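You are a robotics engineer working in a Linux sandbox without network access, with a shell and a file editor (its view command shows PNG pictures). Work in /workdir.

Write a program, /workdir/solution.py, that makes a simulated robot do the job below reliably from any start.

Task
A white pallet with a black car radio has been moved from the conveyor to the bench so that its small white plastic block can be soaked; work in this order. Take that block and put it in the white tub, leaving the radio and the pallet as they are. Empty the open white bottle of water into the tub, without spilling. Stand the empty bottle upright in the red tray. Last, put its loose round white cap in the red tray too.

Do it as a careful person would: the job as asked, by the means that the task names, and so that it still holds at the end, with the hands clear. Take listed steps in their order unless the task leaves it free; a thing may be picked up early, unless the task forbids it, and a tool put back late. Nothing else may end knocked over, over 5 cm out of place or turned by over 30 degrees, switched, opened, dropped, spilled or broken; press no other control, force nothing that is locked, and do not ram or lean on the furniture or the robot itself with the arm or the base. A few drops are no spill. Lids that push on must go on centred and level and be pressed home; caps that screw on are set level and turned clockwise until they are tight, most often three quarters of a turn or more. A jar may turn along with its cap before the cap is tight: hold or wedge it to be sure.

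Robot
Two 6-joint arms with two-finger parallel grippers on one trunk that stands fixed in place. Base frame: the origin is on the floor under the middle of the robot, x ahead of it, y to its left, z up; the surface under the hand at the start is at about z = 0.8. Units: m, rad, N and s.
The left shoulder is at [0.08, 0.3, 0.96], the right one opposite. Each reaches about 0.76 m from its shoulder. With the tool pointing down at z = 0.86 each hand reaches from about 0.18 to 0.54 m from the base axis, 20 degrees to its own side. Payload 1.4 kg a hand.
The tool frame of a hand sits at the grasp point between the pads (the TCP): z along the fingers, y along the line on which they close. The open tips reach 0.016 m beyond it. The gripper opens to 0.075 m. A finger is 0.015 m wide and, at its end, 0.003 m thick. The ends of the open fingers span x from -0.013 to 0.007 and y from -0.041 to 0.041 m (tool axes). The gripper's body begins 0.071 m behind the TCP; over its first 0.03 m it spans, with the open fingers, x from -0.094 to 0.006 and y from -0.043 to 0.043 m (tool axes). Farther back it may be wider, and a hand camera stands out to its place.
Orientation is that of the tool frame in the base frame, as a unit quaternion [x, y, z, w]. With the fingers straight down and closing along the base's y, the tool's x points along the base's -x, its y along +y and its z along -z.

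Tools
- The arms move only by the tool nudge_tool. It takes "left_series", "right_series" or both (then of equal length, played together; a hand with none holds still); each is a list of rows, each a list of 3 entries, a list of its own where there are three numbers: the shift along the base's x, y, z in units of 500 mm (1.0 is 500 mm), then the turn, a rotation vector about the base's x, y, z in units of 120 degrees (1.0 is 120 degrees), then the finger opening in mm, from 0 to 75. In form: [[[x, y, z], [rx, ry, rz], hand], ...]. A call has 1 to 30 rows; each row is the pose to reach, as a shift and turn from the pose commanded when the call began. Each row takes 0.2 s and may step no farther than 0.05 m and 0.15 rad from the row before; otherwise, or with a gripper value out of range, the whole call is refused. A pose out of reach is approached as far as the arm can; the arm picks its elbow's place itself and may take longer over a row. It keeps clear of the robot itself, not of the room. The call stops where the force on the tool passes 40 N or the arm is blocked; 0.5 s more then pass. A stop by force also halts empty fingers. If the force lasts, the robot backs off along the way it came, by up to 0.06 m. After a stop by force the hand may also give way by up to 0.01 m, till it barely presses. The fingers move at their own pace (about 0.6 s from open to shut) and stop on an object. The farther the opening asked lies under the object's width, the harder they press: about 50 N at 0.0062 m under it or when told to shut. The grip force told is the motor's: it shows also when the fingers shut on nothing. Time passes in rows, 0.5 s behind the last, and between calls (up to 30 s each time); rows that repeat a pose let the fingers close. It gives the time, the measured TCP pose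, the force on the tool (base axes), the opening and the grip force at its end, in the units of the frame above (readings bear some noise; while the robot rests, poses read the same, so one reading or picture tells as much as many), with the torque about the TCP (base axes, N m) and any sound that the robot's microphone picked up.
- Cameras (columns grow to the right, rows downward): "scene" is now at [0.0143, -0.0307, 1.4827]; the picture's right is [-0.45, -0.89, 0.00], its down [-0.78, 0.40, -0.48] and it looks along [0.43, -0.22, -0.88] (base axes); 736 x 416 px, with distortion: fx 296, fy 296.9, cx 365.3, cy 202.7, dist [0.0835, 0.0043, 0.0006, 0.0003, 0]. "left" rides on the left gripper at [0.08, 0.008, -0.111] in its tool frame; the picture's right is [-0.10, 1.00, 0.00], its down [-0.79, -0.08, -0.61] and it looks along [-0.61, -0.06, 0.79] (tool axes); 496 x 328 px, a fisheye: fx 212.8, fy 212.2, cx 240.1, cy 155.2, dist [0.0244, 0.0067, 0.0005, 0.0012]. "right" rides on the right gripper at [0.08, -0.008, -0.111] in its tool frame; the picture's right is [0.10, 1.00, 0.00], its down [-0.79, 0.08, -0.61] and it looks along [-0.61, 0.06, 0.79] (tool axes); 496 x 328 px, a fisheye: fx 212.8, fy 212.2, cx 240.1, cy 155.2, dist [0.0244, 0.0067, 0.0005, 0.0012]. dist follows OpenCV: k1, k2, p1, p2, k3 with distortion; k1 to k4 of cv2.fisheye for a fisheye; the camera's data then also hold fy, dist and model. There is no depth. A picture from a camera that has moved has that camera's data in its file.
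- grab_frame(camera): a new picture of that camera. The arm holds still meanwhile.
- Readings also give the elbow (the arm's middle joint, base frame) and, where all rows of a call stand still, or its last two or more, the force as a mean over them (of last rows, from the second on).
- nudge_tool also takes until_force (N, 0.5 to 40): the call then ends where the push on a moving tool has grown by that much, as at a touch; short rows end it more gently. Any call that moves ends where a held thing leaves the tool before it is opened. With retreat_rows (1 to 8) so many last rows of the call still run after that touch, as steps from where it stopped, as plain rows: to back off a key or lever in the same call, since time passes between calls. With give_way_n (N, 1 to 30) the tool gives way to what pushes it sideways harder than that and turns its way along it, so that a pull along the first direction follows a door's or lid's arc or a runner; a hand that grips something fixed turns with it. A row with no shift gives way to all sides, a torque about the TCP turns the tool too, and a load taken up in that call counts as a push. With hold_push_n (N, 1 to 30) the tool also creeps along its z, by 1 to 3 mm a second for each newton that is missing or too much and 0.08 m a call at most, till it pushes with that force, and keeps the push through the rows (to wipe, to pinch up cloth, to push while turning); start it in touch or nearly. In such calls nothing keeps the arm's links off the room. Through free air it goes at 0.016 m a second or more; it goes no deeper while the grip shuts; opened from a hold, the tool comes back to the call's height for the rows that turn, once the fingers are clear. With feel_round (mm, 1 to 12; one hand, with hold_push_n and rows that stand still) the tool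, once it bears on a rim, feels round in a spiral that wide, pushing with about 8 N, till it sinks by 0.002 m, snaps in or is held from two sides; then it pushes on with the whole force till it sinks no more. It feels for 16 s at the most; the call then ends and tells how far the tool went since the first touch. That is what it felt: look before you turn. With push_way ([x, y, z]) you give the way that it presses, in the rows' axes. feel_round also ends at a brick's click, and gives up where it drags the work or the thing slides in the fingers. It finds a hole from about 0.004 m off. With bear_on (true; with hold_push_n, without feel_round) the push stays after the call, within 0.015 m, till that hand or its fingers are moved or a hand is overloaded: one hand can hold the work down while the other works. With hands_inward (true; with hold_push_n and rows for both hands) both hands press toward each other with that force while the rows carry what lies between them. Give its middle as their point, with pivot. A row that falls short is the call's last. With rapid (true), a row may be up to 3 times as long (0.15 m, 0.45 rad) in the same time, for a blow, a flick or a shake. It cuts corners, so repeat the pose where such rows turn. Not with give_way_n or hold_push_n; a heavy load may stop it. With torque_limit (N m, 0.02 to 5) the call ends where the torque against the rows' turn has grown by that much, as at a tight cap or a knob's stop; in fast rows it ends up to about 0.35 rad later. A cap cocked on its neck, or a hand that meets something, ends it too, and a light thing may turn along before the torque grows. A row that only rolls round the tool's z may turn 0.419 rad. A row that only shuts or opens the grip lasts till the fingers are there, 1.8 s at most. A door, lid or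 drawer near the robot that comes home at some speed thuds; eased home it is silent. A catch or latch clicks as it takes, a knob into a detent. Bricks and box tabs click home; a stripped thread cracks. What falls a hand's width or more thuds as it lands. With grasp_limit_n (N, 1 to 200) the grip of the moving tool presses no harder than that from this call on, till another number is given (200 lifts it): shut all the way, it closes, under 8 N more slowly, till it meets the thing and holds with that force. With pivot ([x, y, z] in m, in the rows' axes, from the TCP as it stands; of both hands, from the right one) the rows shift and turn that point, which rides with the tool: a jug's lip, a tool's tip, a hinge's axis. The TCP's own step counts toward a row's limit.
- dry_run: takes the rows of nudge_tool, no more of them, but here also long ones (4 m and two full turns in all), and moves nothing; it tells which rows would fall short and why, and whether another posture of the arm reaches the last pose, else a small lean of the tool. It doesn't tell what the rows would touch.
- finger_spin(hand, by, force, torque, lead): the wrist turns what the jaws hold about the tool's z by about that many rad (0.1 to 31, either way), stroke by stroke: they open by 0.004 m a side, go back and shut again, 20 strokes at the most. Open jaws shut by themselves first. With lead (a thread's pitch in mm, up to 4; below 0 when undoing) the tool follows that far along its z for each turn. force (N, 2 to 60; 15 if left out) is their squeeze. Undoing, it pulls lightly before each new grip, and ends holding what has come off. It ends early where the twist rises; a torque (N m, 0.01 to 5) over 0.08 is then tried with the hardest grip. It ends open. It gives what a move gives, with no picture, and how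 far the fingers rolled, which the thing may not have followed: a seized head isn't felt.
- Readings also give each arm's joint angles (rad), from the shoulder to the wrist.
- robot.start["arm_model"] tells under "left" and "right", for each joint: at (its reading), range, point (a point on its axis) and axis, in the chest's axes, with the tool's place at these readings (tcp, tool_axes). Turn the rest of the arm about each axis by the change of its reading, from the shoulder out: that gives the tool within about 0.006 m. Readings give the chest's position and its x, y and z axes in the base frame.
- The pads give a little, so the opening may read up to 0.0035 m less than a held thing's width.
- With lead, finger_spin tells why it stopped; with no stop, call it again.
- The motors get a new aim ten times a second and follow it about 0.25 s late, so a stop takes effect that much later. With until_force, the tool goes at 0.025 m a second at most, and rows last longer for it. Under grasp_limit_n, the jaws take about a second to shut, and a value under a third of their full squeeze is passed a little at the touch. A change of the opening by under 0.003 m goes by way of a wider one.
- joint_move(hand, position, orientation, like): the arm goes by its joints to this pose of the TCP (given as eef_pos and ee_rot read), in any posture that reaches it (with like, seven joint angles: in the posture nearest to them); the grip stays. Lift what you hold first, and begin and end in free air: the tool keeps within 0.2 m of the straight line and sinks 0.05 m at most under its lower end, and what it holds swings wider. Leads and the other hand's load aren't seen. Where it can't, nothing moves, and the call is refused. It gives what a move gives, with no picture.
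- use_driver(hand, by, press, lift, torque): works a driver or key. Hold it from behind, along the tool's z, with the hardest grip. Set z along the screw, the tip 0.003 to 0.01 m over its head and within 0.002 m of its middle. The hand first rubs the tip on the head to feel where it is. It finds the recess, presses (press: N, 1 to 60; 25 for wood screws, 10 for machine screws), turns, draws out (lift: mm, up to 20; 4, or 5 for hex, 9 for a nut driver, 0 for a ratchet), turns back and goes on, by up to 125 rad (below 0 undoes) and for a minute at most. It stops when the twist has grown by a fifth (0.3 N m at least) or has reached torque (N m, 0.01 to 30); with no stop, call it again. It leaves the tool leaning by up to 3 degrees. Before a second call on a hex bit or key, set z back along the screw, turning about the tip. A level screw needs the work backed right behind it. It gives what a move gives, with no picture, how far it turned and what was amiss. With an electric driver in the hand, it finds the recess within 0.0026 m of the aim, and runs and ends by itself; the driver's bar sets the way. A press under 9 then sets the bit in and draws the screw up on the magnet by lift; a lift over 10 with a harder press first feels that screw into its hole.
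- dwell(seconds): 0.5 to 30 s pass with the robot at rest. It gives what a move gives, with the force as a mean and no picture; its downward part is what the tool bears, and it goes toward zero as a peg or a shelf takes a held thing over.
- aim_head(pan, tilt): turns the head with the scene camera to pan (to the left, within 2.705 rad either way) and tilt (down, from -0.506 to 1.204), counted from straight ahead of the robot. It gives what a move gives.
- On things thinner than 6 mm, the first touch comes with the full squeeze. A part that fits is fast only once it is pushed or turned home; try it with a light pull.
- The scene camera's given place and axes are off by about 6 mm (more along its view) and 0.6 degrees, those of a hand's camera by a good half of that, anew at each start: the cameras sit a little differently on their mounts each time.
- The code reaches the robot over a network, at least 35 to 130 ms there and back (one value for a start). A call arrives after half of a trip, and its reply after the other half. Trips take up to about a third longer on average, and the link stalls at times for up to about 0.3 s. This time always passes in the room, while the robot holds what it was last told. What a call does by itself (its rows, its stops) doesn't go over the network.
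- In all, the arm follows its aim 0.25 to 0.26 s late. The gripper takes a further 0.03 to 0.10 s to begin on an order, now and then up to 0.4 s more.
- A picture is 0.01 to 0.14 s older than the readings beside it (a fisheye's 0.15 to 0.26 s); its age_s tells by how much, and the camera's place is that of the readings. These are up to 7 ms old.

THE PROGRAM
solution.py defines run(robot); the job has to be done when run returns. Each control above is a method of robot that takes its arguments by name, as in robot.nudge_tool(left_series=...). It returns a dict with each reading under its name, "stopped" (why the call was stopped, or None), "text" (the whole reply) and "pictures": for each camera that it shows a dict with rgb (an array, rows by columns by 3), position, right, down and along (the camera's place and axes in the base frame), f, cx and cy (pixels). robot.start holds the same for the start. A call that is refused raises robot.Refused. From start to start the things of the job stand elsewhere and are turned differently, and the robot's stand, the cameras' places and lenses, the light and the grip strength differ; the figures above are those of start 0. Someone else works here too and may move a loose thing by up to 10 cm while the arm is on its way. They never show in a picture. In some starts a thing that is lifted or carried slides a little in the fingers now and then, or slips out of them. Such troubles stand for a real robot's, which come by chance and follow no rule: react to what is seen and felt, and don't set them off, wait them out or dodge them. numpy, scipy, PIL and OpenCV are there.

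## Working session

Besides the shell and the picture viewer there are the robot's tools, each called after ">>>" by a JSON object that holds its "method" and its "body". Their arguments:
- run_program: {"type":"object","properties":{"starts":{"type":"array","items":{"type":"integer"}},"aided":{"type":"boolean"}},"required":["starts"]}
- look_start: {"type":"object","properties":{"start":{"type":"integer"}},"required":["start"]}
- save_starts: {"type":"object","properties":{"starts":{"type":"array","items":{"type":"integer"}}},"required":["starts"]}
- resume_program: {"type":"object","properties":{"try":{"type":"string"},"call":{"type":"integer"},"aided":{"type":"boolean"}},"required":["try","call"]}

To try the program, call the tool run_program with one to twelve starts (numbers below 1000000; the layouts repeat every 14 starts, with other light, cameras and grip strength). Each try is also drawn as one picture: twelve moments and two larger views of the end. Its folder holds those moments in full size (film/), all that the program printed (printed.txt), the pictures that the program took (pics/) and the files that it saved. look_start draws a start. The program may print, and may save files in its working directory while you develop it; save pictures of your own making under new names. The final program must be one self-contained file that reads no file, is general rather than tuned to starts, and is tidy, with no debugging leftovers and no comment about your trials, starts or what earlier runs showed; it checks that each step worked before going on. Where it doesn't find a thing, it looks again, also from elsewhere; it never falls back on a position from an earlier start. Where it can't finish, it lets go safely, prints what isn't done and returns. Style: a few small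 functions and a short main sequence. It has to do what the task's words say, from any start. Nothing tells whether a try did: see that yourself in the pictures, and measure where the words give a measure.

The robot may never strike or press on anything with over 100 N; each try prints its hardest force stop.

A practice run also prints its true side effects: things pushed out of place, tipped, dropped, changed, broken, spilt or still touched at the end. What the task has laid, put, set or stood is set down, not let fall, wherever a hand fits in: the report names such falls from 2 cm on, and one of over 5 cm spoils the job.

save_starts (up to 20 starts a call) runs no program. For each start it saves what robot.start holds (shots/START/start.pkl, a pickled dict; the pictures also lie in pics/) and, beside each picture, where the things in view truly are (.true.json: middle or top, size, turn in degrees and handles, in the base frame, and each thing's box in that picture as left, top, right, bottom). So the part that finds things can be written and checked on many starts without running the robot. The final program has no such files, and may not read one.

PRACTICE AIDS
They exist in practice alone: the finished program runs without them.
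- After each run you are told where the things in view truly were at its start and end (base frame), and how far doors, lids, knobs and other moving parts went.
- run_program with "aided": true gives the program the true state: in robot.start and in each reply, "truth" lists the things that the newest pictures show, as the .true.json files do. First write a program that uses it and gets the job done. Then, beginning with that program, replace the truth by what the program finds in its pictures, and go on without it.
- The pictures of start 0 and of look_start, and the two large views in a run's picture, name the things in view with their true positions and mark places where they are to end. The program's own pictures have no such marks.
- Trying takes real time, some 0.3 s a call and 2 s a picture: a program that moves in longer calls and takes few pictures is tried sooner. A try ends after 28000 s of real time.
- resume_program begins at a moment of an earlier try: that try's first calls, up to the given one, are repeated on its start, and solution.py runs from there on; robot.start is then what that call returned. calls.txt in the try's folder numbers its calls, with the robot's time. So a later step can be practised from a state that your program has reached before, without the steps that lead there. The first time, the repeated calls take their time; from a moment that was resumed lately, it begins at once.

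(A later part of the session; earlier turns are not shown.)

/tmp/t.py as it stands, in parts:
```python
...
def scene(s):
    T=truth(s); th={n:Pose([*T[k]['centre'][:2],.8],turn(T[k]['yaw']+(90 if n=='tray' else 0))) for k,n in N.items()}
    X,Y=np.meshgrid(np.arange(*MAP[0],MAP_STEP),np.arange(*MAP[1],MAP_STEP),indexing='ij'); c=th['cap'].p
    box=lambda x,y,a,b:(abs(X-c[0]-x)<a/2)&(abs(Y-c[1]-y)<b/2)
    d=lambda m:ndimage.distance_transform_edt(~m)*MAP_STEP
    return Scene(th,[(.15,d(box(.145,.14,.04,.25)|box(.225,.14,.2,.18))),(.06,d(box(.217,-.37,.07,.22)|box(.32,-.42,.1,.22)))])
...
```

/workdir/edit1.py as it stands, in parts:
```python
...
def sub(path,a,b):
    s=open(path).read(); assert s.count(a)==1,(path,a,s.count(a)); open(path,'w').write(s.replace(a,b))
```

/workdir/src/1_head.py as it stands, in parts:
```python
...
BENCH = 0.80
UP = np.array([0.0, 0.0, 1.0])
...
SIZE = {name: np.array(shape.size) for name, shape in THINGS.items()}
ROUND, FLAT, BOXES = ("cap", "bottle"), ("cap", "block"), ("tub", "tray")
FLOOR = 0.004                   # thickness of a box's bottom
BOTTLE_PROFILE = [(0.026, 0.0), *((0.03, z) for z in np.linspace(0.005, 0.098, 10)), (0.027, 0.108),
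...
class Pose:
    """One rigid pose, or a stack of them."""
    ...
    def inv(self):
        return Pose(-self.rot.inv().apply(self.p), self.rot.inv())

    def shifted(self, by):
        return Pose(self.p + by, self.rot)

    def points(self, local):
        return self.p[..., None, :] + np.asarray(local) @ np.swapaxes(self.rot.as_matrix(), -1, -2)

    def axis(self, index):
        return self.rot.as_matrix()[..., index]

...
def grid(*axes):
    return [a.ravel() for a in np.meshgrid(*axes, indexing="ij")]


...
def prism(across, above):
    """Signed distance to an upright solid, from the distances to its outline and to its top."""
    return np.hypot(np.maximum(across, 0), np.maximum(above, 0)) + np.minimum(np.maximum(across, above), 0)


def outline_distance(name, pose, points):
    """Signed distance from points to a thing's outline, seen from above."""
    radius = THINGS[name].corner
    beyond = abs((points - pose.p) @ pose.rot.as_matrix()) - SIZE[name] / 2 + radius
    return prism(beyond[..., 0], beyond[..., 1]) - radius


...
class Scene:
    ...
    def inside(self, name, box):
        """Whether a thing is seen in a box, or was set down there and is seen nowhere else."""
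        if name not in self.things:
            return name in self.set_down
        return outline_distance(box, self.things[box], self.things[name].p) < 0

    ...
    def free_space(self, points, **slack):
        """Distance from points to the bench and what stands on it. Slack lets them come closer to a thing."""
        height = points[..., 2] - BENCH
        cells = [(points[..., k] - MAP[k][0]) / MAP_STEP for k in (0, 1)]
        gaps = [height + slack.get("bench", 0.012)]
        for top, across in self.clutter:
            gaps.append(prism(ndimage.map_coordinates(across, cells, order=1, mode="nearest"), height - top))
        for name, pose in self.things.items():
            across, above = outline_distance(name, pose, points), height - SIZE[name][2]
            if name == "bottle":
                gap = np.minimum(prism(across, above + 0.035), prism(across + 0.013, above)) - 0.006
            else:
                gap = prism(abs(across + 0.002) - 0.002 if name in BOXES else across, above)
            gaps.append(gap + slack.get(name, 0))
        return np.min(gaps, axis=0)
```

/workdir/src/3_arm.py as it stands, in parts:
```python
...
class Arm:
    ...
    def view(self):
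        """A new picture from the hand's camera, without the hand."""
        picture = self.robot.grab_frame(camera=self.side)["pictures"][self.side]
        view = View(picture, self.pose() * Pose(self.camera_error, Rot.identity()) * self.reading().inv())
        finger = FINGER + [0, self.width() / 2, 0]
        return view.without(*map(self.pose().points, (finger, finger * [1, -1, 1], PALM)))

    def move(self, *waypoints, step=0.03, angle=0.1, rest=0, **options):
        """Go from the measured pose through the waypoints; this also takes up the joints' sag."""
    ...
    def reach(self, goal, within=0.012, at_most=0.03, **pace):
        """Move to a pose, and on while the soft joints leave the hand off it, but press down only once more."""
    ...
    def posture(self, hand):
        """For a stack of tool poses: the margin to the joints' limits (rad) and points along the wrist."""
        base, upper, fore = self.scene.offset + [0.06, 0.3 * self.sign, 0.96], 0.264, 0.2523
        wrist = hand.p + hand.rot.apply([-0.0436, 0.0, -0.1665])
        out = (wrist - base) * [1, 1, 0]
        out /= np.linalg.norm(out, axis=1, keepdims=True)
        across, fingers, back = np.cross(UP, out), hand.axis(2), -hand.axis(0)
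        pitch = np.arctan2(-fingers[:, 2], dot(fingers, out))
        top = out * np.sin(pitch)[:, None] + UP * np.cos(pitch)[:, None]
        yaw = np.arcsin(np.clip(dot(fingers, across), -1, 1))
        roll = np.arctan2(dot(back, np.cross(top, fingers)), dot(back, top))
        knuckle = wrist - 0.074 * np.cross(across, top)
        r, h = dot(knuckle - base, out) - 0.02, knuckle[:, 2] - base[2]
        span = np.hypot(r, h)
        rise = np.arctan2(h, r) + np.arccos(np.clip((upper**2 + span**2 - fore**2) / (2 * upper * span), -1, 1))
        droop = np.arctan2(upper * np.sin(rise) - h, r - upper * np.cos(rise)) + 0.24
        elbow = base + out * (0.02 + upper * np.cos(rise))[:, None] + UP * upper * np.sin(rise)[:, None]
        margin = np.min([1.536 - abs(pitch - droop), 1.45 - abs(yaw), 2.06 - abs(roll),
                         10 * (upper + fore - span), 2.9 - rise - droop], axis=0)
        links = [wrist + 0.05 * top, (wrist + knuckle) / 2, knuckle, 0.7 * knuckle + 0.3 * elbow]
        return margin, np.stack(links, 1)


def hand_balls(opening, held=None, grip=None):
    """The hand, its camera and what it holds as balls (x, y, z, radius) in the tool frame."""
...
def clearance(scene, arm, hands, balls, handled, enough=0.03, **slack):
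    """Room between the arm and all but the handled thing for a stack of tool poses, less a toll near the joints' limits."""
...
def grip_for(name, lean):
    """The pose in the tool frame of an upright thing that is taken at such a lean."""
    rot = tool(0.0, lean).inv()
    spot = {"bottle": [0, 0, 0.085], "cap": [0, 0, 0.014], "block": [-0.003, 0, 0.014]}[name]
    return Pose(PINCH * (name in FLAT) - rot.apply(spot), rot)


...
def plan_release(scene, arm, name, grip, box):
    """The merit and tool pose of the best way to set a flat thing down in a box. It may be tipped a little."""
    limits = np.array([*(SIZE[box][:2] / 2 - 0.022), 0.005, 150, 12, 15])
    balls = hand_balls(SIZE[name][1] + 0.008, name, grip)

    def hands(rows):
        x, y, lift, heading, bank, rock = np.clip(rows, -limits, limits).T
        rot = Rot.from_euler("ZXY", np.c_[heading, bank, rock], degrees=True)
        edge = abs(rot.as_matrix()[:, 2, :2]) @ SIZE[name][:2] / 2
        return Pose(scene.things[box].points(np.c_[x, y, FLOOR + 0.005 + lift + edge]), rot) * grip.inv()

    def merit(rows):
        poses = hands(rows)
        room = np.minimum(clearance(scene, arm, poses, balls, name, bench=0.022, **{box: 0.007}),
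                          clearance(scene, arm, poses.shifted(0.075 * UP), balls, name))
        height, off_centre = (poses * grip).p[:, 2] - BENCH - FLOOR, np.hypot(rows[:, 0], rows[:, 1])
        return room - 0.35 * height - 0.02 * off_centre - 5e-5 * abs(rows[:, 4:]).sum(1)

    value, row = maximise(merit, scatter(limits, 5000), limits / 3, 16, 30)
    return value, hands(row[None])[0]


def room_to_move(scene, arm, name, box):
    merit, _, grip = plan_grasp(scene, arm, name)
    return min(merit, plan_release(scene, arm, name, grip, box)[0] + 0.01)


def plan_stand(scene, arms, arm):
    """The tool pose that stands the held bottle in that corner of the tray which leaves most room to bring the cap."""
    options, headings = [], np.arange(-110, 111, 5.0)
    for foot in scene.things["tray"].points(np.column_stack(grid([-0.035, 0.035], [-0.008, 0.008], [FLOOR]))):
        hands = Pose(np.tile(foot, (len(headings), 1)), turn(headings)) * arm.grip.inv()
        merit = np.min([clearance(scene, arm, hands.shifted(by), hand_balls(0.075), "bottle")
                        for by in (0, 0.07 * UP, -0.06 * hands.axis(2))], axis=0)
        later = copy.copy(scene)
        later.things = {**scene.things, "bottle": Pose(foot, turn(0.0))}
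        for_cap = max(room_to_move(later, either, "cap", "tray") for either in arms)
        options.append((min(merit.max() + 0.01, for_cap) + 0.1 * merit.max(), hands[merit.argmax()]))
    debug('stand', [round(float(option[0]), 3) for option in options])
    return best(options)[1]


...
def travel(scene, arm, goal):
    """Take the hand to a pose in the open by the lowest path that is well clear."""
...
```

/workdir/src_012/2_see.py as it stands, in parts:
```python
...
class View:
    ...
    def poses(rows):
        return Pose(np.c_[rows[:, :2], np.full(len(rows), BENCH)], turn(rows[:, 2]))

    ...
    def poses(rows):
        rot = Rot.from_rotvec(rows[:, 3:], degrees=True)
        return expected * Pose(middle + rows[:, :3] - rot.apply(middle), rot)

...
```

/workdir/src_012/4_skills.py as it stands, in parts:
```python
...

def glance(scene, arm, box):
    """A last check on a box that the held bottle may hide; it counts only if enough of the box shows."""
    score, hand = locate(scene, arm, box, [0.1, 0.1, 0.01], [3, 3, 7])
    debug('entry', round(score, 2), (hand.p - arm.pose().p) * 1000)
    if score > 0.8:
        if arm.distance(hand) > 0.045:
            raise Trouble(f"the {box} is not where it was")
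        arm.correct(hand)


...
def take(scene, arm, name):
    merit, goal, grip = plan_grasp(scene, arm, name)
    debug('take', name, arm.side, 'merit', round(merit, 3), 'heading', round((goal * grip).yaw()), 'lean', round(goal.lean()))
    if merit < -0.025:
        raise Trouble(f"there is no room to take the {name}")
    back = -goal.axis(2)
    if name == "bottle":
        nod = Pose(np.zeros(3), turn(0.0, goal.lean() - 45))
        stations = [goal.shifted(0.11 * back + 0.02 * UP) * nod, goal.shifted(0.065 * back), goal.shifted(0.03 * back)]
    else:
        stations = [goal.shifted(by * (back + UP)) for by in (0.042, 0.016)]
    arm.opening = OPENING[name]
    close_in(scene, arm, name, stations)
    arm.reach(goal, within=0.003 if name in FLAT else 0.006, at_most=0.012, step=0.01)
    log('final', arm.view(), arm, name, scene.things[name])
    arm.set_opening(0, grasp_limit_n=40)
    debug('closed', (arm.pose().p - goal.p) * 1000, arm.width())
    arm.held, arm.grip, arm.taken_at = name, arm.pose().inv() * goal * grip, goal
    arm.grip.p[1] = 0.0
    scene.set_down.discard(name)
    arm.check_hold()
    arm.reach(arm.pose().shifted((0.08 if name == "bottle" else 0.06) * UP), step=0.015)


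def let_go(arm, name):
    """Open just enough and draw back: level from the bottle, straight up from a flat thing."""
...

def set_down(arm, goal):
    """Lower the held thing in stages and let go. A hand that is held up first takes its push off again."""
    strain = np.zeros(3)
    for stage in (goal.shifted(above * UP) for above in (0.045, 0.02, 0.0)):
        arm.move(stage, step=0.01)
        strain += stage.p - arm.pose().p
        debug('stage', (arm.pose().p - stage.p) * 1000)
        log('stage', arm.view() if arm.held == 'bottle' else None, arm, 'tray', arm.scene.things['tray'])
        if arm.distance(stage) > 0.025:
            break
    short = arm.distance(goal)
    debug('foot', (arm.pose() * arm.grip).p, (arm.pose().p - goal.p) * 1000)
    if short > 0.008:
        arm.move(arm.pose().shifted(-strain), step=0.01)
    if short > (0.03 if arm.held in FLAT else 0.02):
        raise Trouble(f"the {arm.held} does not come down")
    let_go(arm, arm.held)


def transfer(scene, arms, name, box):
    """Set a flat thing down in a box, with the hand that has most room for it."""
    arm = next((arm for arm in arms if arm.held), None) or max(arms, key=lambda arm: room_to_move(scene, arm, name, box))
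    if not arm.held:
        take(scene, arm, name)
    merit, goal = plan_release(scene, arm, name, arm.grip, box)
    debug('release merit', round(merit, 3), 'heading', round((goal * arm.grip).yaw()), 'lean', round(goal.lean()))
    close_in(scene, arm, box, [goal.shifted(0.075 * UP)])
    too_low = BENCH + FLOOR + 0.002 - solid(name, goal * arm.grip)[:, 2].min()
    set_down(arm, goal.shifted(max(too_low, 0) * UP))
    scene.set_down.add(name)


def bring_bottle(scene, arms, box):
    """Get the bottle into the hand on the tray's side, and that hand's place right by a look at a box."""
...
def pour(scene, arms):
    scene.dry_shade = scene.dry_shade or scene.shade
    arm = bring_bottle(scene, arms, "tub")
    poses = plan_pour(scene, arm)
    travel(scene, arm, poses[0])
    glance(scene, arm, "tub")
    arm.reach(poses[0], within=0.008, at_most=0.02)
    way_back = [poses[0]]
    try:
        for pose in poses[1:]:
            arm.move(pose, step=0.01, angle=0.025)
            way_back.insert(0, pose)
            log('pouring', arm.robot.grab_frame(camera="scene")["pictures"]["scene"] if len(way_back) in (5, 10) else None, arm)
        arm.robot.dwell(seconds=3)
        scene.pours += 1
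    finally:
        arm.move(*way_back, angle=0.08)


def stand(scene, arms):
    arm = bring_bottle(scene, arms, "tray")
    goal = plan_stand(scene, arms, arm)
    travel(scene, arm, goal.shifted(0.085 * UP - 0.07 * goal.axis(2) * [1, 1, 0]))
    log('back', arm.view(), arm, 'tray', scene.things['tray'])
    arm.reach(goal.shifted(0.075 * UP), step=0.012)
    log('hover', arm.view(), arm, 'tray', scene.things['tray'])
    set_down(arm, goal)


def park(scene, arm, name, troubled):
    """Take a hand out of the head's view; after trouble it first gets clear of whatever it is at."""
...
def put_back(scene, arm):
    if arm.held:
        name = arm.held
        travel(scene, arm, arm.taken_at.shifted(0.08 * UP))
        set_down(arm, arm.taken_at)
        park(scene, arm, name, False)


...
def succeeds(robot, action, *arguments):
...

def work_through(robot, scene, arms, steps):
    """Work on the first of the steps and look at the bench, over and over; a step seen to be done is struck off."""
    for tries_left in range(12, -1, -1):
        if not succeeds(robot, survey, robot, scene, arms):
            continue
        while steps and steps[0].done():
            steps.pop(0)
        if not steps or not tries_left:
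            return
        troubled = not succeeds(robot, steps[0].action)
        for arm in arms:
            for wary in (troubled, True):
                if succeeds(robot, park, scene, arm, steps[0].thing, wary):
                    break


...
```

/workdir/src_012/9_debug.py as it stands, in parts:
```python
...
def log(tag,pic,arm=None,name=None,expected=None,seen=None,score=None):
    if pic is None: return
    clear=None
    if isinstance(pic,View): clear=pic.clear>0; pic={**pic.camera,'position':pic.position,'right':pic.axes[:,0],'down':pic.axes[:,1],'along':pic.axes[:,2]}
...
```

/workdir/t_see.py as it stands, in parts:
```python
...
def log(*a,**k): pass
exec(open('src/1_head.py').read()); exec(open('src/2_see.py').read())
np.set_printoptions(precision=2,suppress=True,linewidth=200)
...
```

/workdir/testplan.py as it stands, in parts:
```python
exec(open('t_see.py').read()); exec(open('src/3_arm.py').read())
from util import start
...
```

```bash
cd /workdir; cat > e.py <<'E'
from edit1 import sub
A,S,H='src/3_arm.py','src/4_skills.py','src/1_head.py'
sub(A,'''        base, upper, fore = self.scene.offset + [0.06, 0.3 * self.sign, 0.96], 0.264, 0.2523
''','''        hand = hand * Pose(np.zeros(3), self.twist.inv())
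        base, upper, fore = self.scene.offset + [0.06, 0.3 * self.sign, 0.96 + self.rise], 0.264, 0.2523
''')
sub(A,'''"cap": [0, 0, 0.014], "block": [-0.003, 0, 0.014]}''','''"cap": [0, 0, 0.0155], "block": [-0.003, 0, 0.015]}''')
sub(A,'''    limits = np.array([*(SIZE[box][:2] / 2 - 0.022), 0.005, 150, 12, 15])
    balls = hand_balls(SIZE[name][1] + 0.008, name, grip)
''','''    limits = np.array([*(SIZE[box][:2] / 2 - 0.022), 0.005, 150, 12, 20])
    balls = hand_balls(SIZE[name][1] + 0.005, name, grip)
    fingers = balls[balls[:, 2] > -0.065]
''')
sub(A,'''        room = np.minimum(clearance(scene, arm, poses, balls, name, bench=0.022, **{box: 0.007}),
                          clearance(scene, arm, poses.shifted(0.075 * UP), balls, name))
        height, off_centre = (poses * grip).p[:, 2] - BENCH - FLOOR, np.hypot(rows[:, 0], rows[:, 1])
        return room - 0.35 * height - 0.02 * off_centre - 5e-5 * abs(rows[:, 4:]).sum(1)
''','''        points = poses.points(fingers[:, :3])
        to_walls = prism(-outline_distance(box, scene.things[box], points) - WALL, points[..., 2] - BENCH - SIZE[box][2])
        room = np.min([(to_walls - fingers[:, 3]).min(1) + 0.003,
                       clearance(scene, arm, poses, balls, name, bench=0.022, **{box: 0.003}),
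                       clearance(scene, arm, poses.shifted(0.075 * UP), balls, name)], axis=0)
        height, off_centre = (poses * grip).p[:, 2] - BENCH - WALL, np.hypot(rows[:, 0], rows[:, 1])
        return room - 0.25 * height - 0.02 * off_centre - 5e-5 * abs(rows[:, 4:]).sum(1)
''')
sub(A,'''grip, box)[0] + 0.01)''','''grip, box)[0] + 0.004)''')
sub(A,'grid([-0.035, 0.035], [-0.008, 0.008], [FLOOR])','grid([-0.04, 0.04], [-0.008, 0.008], [FLOOR])')
sub(A,'min(merit.max() + 0.01, for_cap)','min(merit.max() + 0.004, for_cap)')
sub(H,'''FLOOR = 0.004                   # thickness of a box's bottom''','''WALL = 0.004                    # thickness of a box's bottom and sides''')
sub(H,'''abs(across + 0.002) - 0.002 if''','''abs(across + WALL / 2) - WALL / 2 if''')
sub(H,'''        if name not in self.things:
            return name in self.set_down''','''        if name not in self.things or box not in self.things:
            return name in self.set_down''')
sub(S,'''def glance(scene, arm, box):''','''def glance(scene, arm, box, span):''')
sub(S,'''[0.1, 0.1, 0.01], [3, 3, 7])''','''[span, span, 0.012], [3, 3, 6])''')
sub(S,'''glance(scene, arm, "tub")''','''glance(scene, arm, "tub", 0.1)''')
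sub(S,'''at_most=0.012, step=0.01)''','''at_most=0.012, step=0.005)''')
sub(S,'''def set_down(arm, goal):
    """Lower the held thing in stages and let go. A hand that is held up first takes its push off again."""
    strain = np.zeros(3)
    for stage in (goal.shifted(above * UP) for above in (0.045, 0.02, 0.0)):
        arm.move(stage, step=0.01)''','''def lower(arm, goal, heights=(0.045, 0.02, 0.0)):
    """Lower the held thing by way of some heights over its goal. A hand that is held up takes its push off again."""
    strain = np.zeros(3)
    for stage in (goal.shifted(height * UP) for height in heights):
        arm.move(stage, step=0.007)''')
sub(S,'''        log('stage', arm.view() if arm.held == 'bottle' else None, arm, 'tray', arm.scene.things['tray'])
''','')
sub(S,'''does not come down")
    let_go(arm, arm.held)
''','''does not come down")
''')
sub(S,'''    set_down(arm, goal.shifted(max(too_low, 0) * UP))
''','''    lower(arm, goal.shifted(max(too_low, 0) * UP))
    let_go(arm, name)
''')
sub(S,'''        set_down(arm, arm.taken_at)
''','''        lower(arm, arm.taken_at)
        let_go(arm, name)
''')
sub(S,'''def stand(scene, arms):
    arm = bring_bottle(scene, arms, "tray")
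    goal = plan_stand(scene, arms, arm)
    travel(scene, arm, goal.shifted(0.085 * UP - 0.07 * goal.axis(2) * [1, 1, 0]))
    log('back', arm.view(), arm, 'tray', scene.things['tray'])
    arm.reach(goal.shifted(0.075 * UP), step=0.012)
    log('hover', arm.view(), arm, 'tray', scene.things['tray'])
    set_down(arm, goal)
''','''def stand(scene, arms):
    """Lower the bottle into the middle of the tray, where a glance shows the walls, then set it down in its corner."""
    arm = bring_bottle(scene, arms, "tray")
    goal = plan_stand(scene, arms, arm)
    entry = goal.shifted(0.6 * (scene.things["tray"].p - (goal * arm.grip).p) * [1, 1, 0] + 0.02 * UP)
    travel(scene, arm, entry.shifted(0.06 * UP))
    lower(arm, entry, (0.025, 0.0))
    glance(scene, arm, "tray", 0.025)
    lower(arm, goal.shifted(-0.003 * UP), (0.018, 0.0))
    let_go(arm, "bottle")
''')
sub(S,'''def work_through(robot, scene, arms, steps):
    """Work on the first of the steps and look at the bench, over and over; a step seen to be done is struck off."""
''','''def work_through(robot, scene, arms, steps):
    """Work on the first of the steps and look at the bench, over and over; a step seen to be done is struck off."""
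''')
sub(S,'''    work_through(robot, scene, arms, steps)
    for arm in arms:
        succeeds(robot, put_back, scene, arm)
    if steps:
        print("Not done:", "; ".join(step.words for step in steps))
''','''    work_through(robot, scene, arms, list(steps))
    for arm in arms:
        succeeds(robot, put_back, scene, arm)
    undone = [step.words for step in steps if not step.done()]
    if undone:
        print("Not done:", "; ".join(undone))
''')
E
python3 e.py; sed -i 's/\bFLOOR\b/WALL/g' src/*.py t_*.py testplan.py; python3 build.py dev; OMP_NUM_THREADS=1 python3 testplan.py
```

```text
963 lines
start0 T[50 49 50]0.97 block h0 l45 0.008 -> h-48 l50 0.006 T[25 12 12]1.00 T[50 50 50]1.00 bottle h-30 l65 0.029 marg [0.599] 
        look 60 32 -1 0.26 0.031 T[49 49 49]1.00 pour 110 -35 [0.15 0.12 0.11 0.1  0.1  0.1  0.1  0.12 0.13 0.18] 0.20 T[50 30 30]0.97 T[44 44 50]1.01 
        look 0 27 1 0.26 0.030 T[50 50 50]0.98 stand h50 l65 [0.016, 0.016, 0.012, 0.011] T[50 29 29]1.00 capl h-100 l36 0.028 -> h-37 l45 0.010 capr h-20 l36 0.028 -> h-36 l45 0.010 5s
start1 T[50 49 49]0.97 block h0 l45 0.010 -> h35 l37 0.009 T[21 21 33]0.90 T[50 49 50]1.00 bottle h-30 l65 0.029 marg [0.537] 
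        look -50 27 1 0.26 0.031 T[42 42 48]0.97 pour -40 35 [0.16 0.13 0.12 0.11 0.1  0.1  0.11 0.11 0.11 0.12] 0.16 T[48 28 28]0.94 T[31 31 50]1.00 
        look 10 27 1 0.26 0.030 T[50 50 50]0.98 stand h55 l65 [0.01, 0.012, 0.014, 0.012] T[50 30 30]1.00 capl h-100 l36 0.028 -> h-10 l46 0.008 capr h-15 l36 0.028 -> h-10 l45 0.008 5s
start2 T[50 42 42]0.97 block h0 l45 0.000 -> h-71 l26 0.023 T[14 14 49]0.89 T[50 49 49]1.00 bottle h55 l62 0.029 marg [0.804] 
        look 90 30 -1 0.26 0.027 T[49 49 50]1.00 pour 130 -15 [0.15 0.12 0.11 0.1  0.1  0.1  0.1  0.1  0.1  0.11] 0.15 T[50 29 29]0.97 T[38 38 50]1.01 
        look 0 30 1 0.30 0.028 T[50 49 50]1.00 stand h30 l62 [0.013, 0.013, 0.013, 0.014] T[50 30 30]1.00 capl h-90 l36 0.028 -> h-91 l43 0.008 capr h-15 l48 0.011 -> h3 l33 0.005 5s
start3 T[50 49 50]0.96 block h3 l45 0.016 -> h-58 l47 0.011 T[26 14 18]0.90 T[50 50 50]1.01 bottle h45 l56 0.024 marg [0.846] 
        look -50 25 1 0.26 0.030 T[36 36 48]1.00 pour 110 -35 [0.15 0.12 0.13 0.12 0.1  0.11 0.11 0.13 0.14 0.14] 0.26 T[48 33 33]0.97 T[46 39 50]1.01 
        look -40 25 1 0.26 0.030 T[50 50 50]0.98 stand h-40 l56 [0.011, 0.015, 0.011, 0.012] T[50 31 31]1.00 capl h-90 l36 0.028 -> h-25 l56 -0.017 capr h-20 l36 0.028 -> h84 l46 0.009 5s
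start4 T[50 49 50]0.97 block h0 l45 0.008 -> h-6 l33 0.021 T[20 20 45]0.89 T[50 47 47]1.01 bottle h65 l56 0.026 marg [0.405] 
        look 40 25 -1 0.26 0.028 T[42 41 50]0.97 pour -70 15 [0.16 0.13 0.11 0.11 0.1  0.1  0.11 0.11 0.11 0.12] 0.16 T[50 26 26]0.97 T[40 40 50]1.03 
        look 10 25 1 0.26 0.030 T[50 50 50]0.98 stand h40 l56 [0.015, 0.015, 0.01, 0.011] T[50 31 31]1.00 capl h-85 l36 0.028 -> h-77 l51 0.000 capr h-30 l36 0.027 -> h3 l46 0.009 5s
start5 T[50 50 50]0.96 block h0 l45 0.019 -> h-72 l35 0.021 T[30 30 48]0.91 T[50 50 50]1.00 bottle h10 l56 0.027 marg [1.116] 
        look -20 25 1 0.26 0.030 T[50 49 50]1.00 pour -60 15 [0.15 0.12 0.11 0.1  0.1  0.1  0.1  0.11 0.11 0.11] 0.15 T[50 28 28]0.97 T[46 46 50]1.01 
        look -40 25 1 0.26 0.030 T[50 49 50]1.00 stand h-5 l56 [0.017, 0.017, 0.012, 0.01] T[50 32 32]1.00 capl h-100 l36 0.028 -> h-49 l56 -0.017 capr h-45 l36 0.025 -> h-43 l45 0.011 5s
start6 T[50 49 49]0.97 block h0 l45 0.012 -> h-98 l28 0.022 T[22 22 31]0.90 T[50 48 48]1.00 bottle h55 l65 0.028 marg [0.299] 
        look 50 27 -1 0.26 0.027 T[29 29 50]0.97 pour 140 -15 [0.16 0.13 0.11 0.11 0.1  0.1  0.1  0.1  0.1  0.11] 0.17 T[50 26 26]0.97 T[37 36 50]1.01 
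        look 0 27 1 0.30 0.028 T[50 50 50]1.00 stand h70 l65 [0.01, 0.011, 0.009, 0.011] T[50 30 30]1.00 capl h-90 l36 0.028 -> h-53 l37 0.004 capr h65 l24 0.007 -> h20 l13 0.006 5s
start7 T[50 49 50]0.97 block h0 l45 0.008 -> h-70 l37 0.017 T[20 20 23]0.90 T[50 50 50]1.00 bottle h-15 l65 0.030 marg [0.865] 
        look -10 27 1 0.26 0.034 T[50 49 50]0.97 pour -50 25 [0.16 0.12 0.11 0.11 0.1  0.1  0.1  0.1  0.11 0.11] 0.16 T[50 29 29]0.94 T[29 29 50]1.00 
        look -30 27 1 0.26 0.032 T[50 50 50]0.98 stand h60 l65 [0.011, 0.012, 0.016, 0.017] T[50 29 29]1.00 capl h-90 l36 0.028 -> h-60 l56 -0.017 capr h-20 l36 0.028 -> h-59 l46 0.011 4s
start8 T[50 50 50]0.96 block h0 l45 0.015 -> h-70 l37 0.016 T[25 21 21]0.90 T[50 50 50]1.00 bottle h-5 l65 0.030 marg [0.916] 
        look -20 32 1 0.26 0.032 T[49 49 49]0.97 pour -50 35 [0.16 0.13 0.12 0.11 0.1  0.1  0.11 0.11 0.11 0.12] 0.16 T[49 26 26]0.94 T[27 27 50]1.00 
        look -10 32 1 0.30 0.028 T[50 50 50]0.99 stand h55 l65 [0.016, 0.016, 0.009, 0.01] T[50 31 31]1.00 capl h-90 l36 0.028 -> h-70 l52 0.000 capr h45 l36 0.028 -> h10 l45 0.010 4s
start9 T[50 50 50]0.96 block h0 l45 0.012 -> h-25 l44 0.017 T[25 25 44]0.91 T[50 48 48]1.00 bottle h40 l65 0.027 marg [0.265] 
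        look 40 27 -1 0.26 0.028 T[37 37 50]0.97 pour -80 15 [0.17 0.13 0.11 0.11 0.1  0.1  0.1  0.1  0.1  0.1 ] 0.17 T[50 31 31]0.97 T[46 39 50]1.01 
        look -20 27 1 0.30 0.030 T[50 50 50]0.99 stand h-70 l65 [0.016, 0.016, 0.011, 0.012] T[50 29 29]1.00 capl h-100 l36 0.028 -> h-46 l56 -0.022 capr h-20 l36 0.028 -> h57 l45 0.010 4s
start10 T[50 49 49]0.97 block h0 l45 0.016 -> h-84 l29 0.023 T[28 28 50]0.91 T[50 48 48]1.00 bottle h35 l65 0.021 marg [0.249] 
        look -10 27 1 0.26 0.027 T[24 24 50]0.97 pour -40 25 [0.16 0.13 0.11 0.11 0.1  0.1  0.1  0.1  0.11 0.11] 0.16 T[49 27 27]0.97 T[43 43 50]1.03 
        look 10 27 1 0.26 0.028 T[50 50 50]0.98 stand h55 l65 [0.009, 0.01, 0.006, 0.008] T[50 31 31]1.00 capl h-85 l36 0.028 -> h-80 l39 0.004 capr h0 l36 0.002 -> h9 l46 0.009 5s
start11 T[50 41 41]0.96 block h0 l48 -0.006 -> h-62 l39 0.013 T[ 3  3 19]0.90 T[50 48 48]1.00 bottle h45 l65 0.027 marg [0.309] 
        look 70 27 -1 0.26 0.028 T[40 39 50]0.97 pour 110 -35 [0.15 0.12 0.11 0.1  0.1  0.1  0.1  0.1  0.1  0.1 ] 0.17 T[49 31 31]0.97 T[45 45 50]1.01 
        look -20 27 1 0.26 0.030 T[50 50 50]0.98 stand h55 l65 [0.015, 0.013, 0.012, 0.011] T[50 30 30]1.00 capl h-85 l36 0.028 -> h-63 l56 0.000 capr h5 l36 0.028 -> h-65 l45 0.009 4s
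start12 T[50 47 47]0.97 block h0 l45 0.004 -> h-77 l35 0.019 T[16 16 25]0.90 T[50 49 49]1.00 bottle h35 l65 0.029 marg [0.595] 
        look 50 27 -1 0.26 0.027 T[48 48 50]1.00 pour 130 -15 [0.16 0.13 0.11 0.11 0.1  0.1  0.1  0.1  0.1  0.1 ] 0.17 T[50 26 26]0.97 T[37 37 50]1.00 
        look 0 27 1 0.30 0.030 T[50 50 50]1.00 stand h-50 l65 [0.012, 0.011, 0.016, 0.016] T[50 29 29]1.00 capl h-90 l36 0.028 -> h-31 l54 -0.006 capr h-10 l36 0.028 -> h71 l45 0.010 5s
[0.202] [0.736]
```

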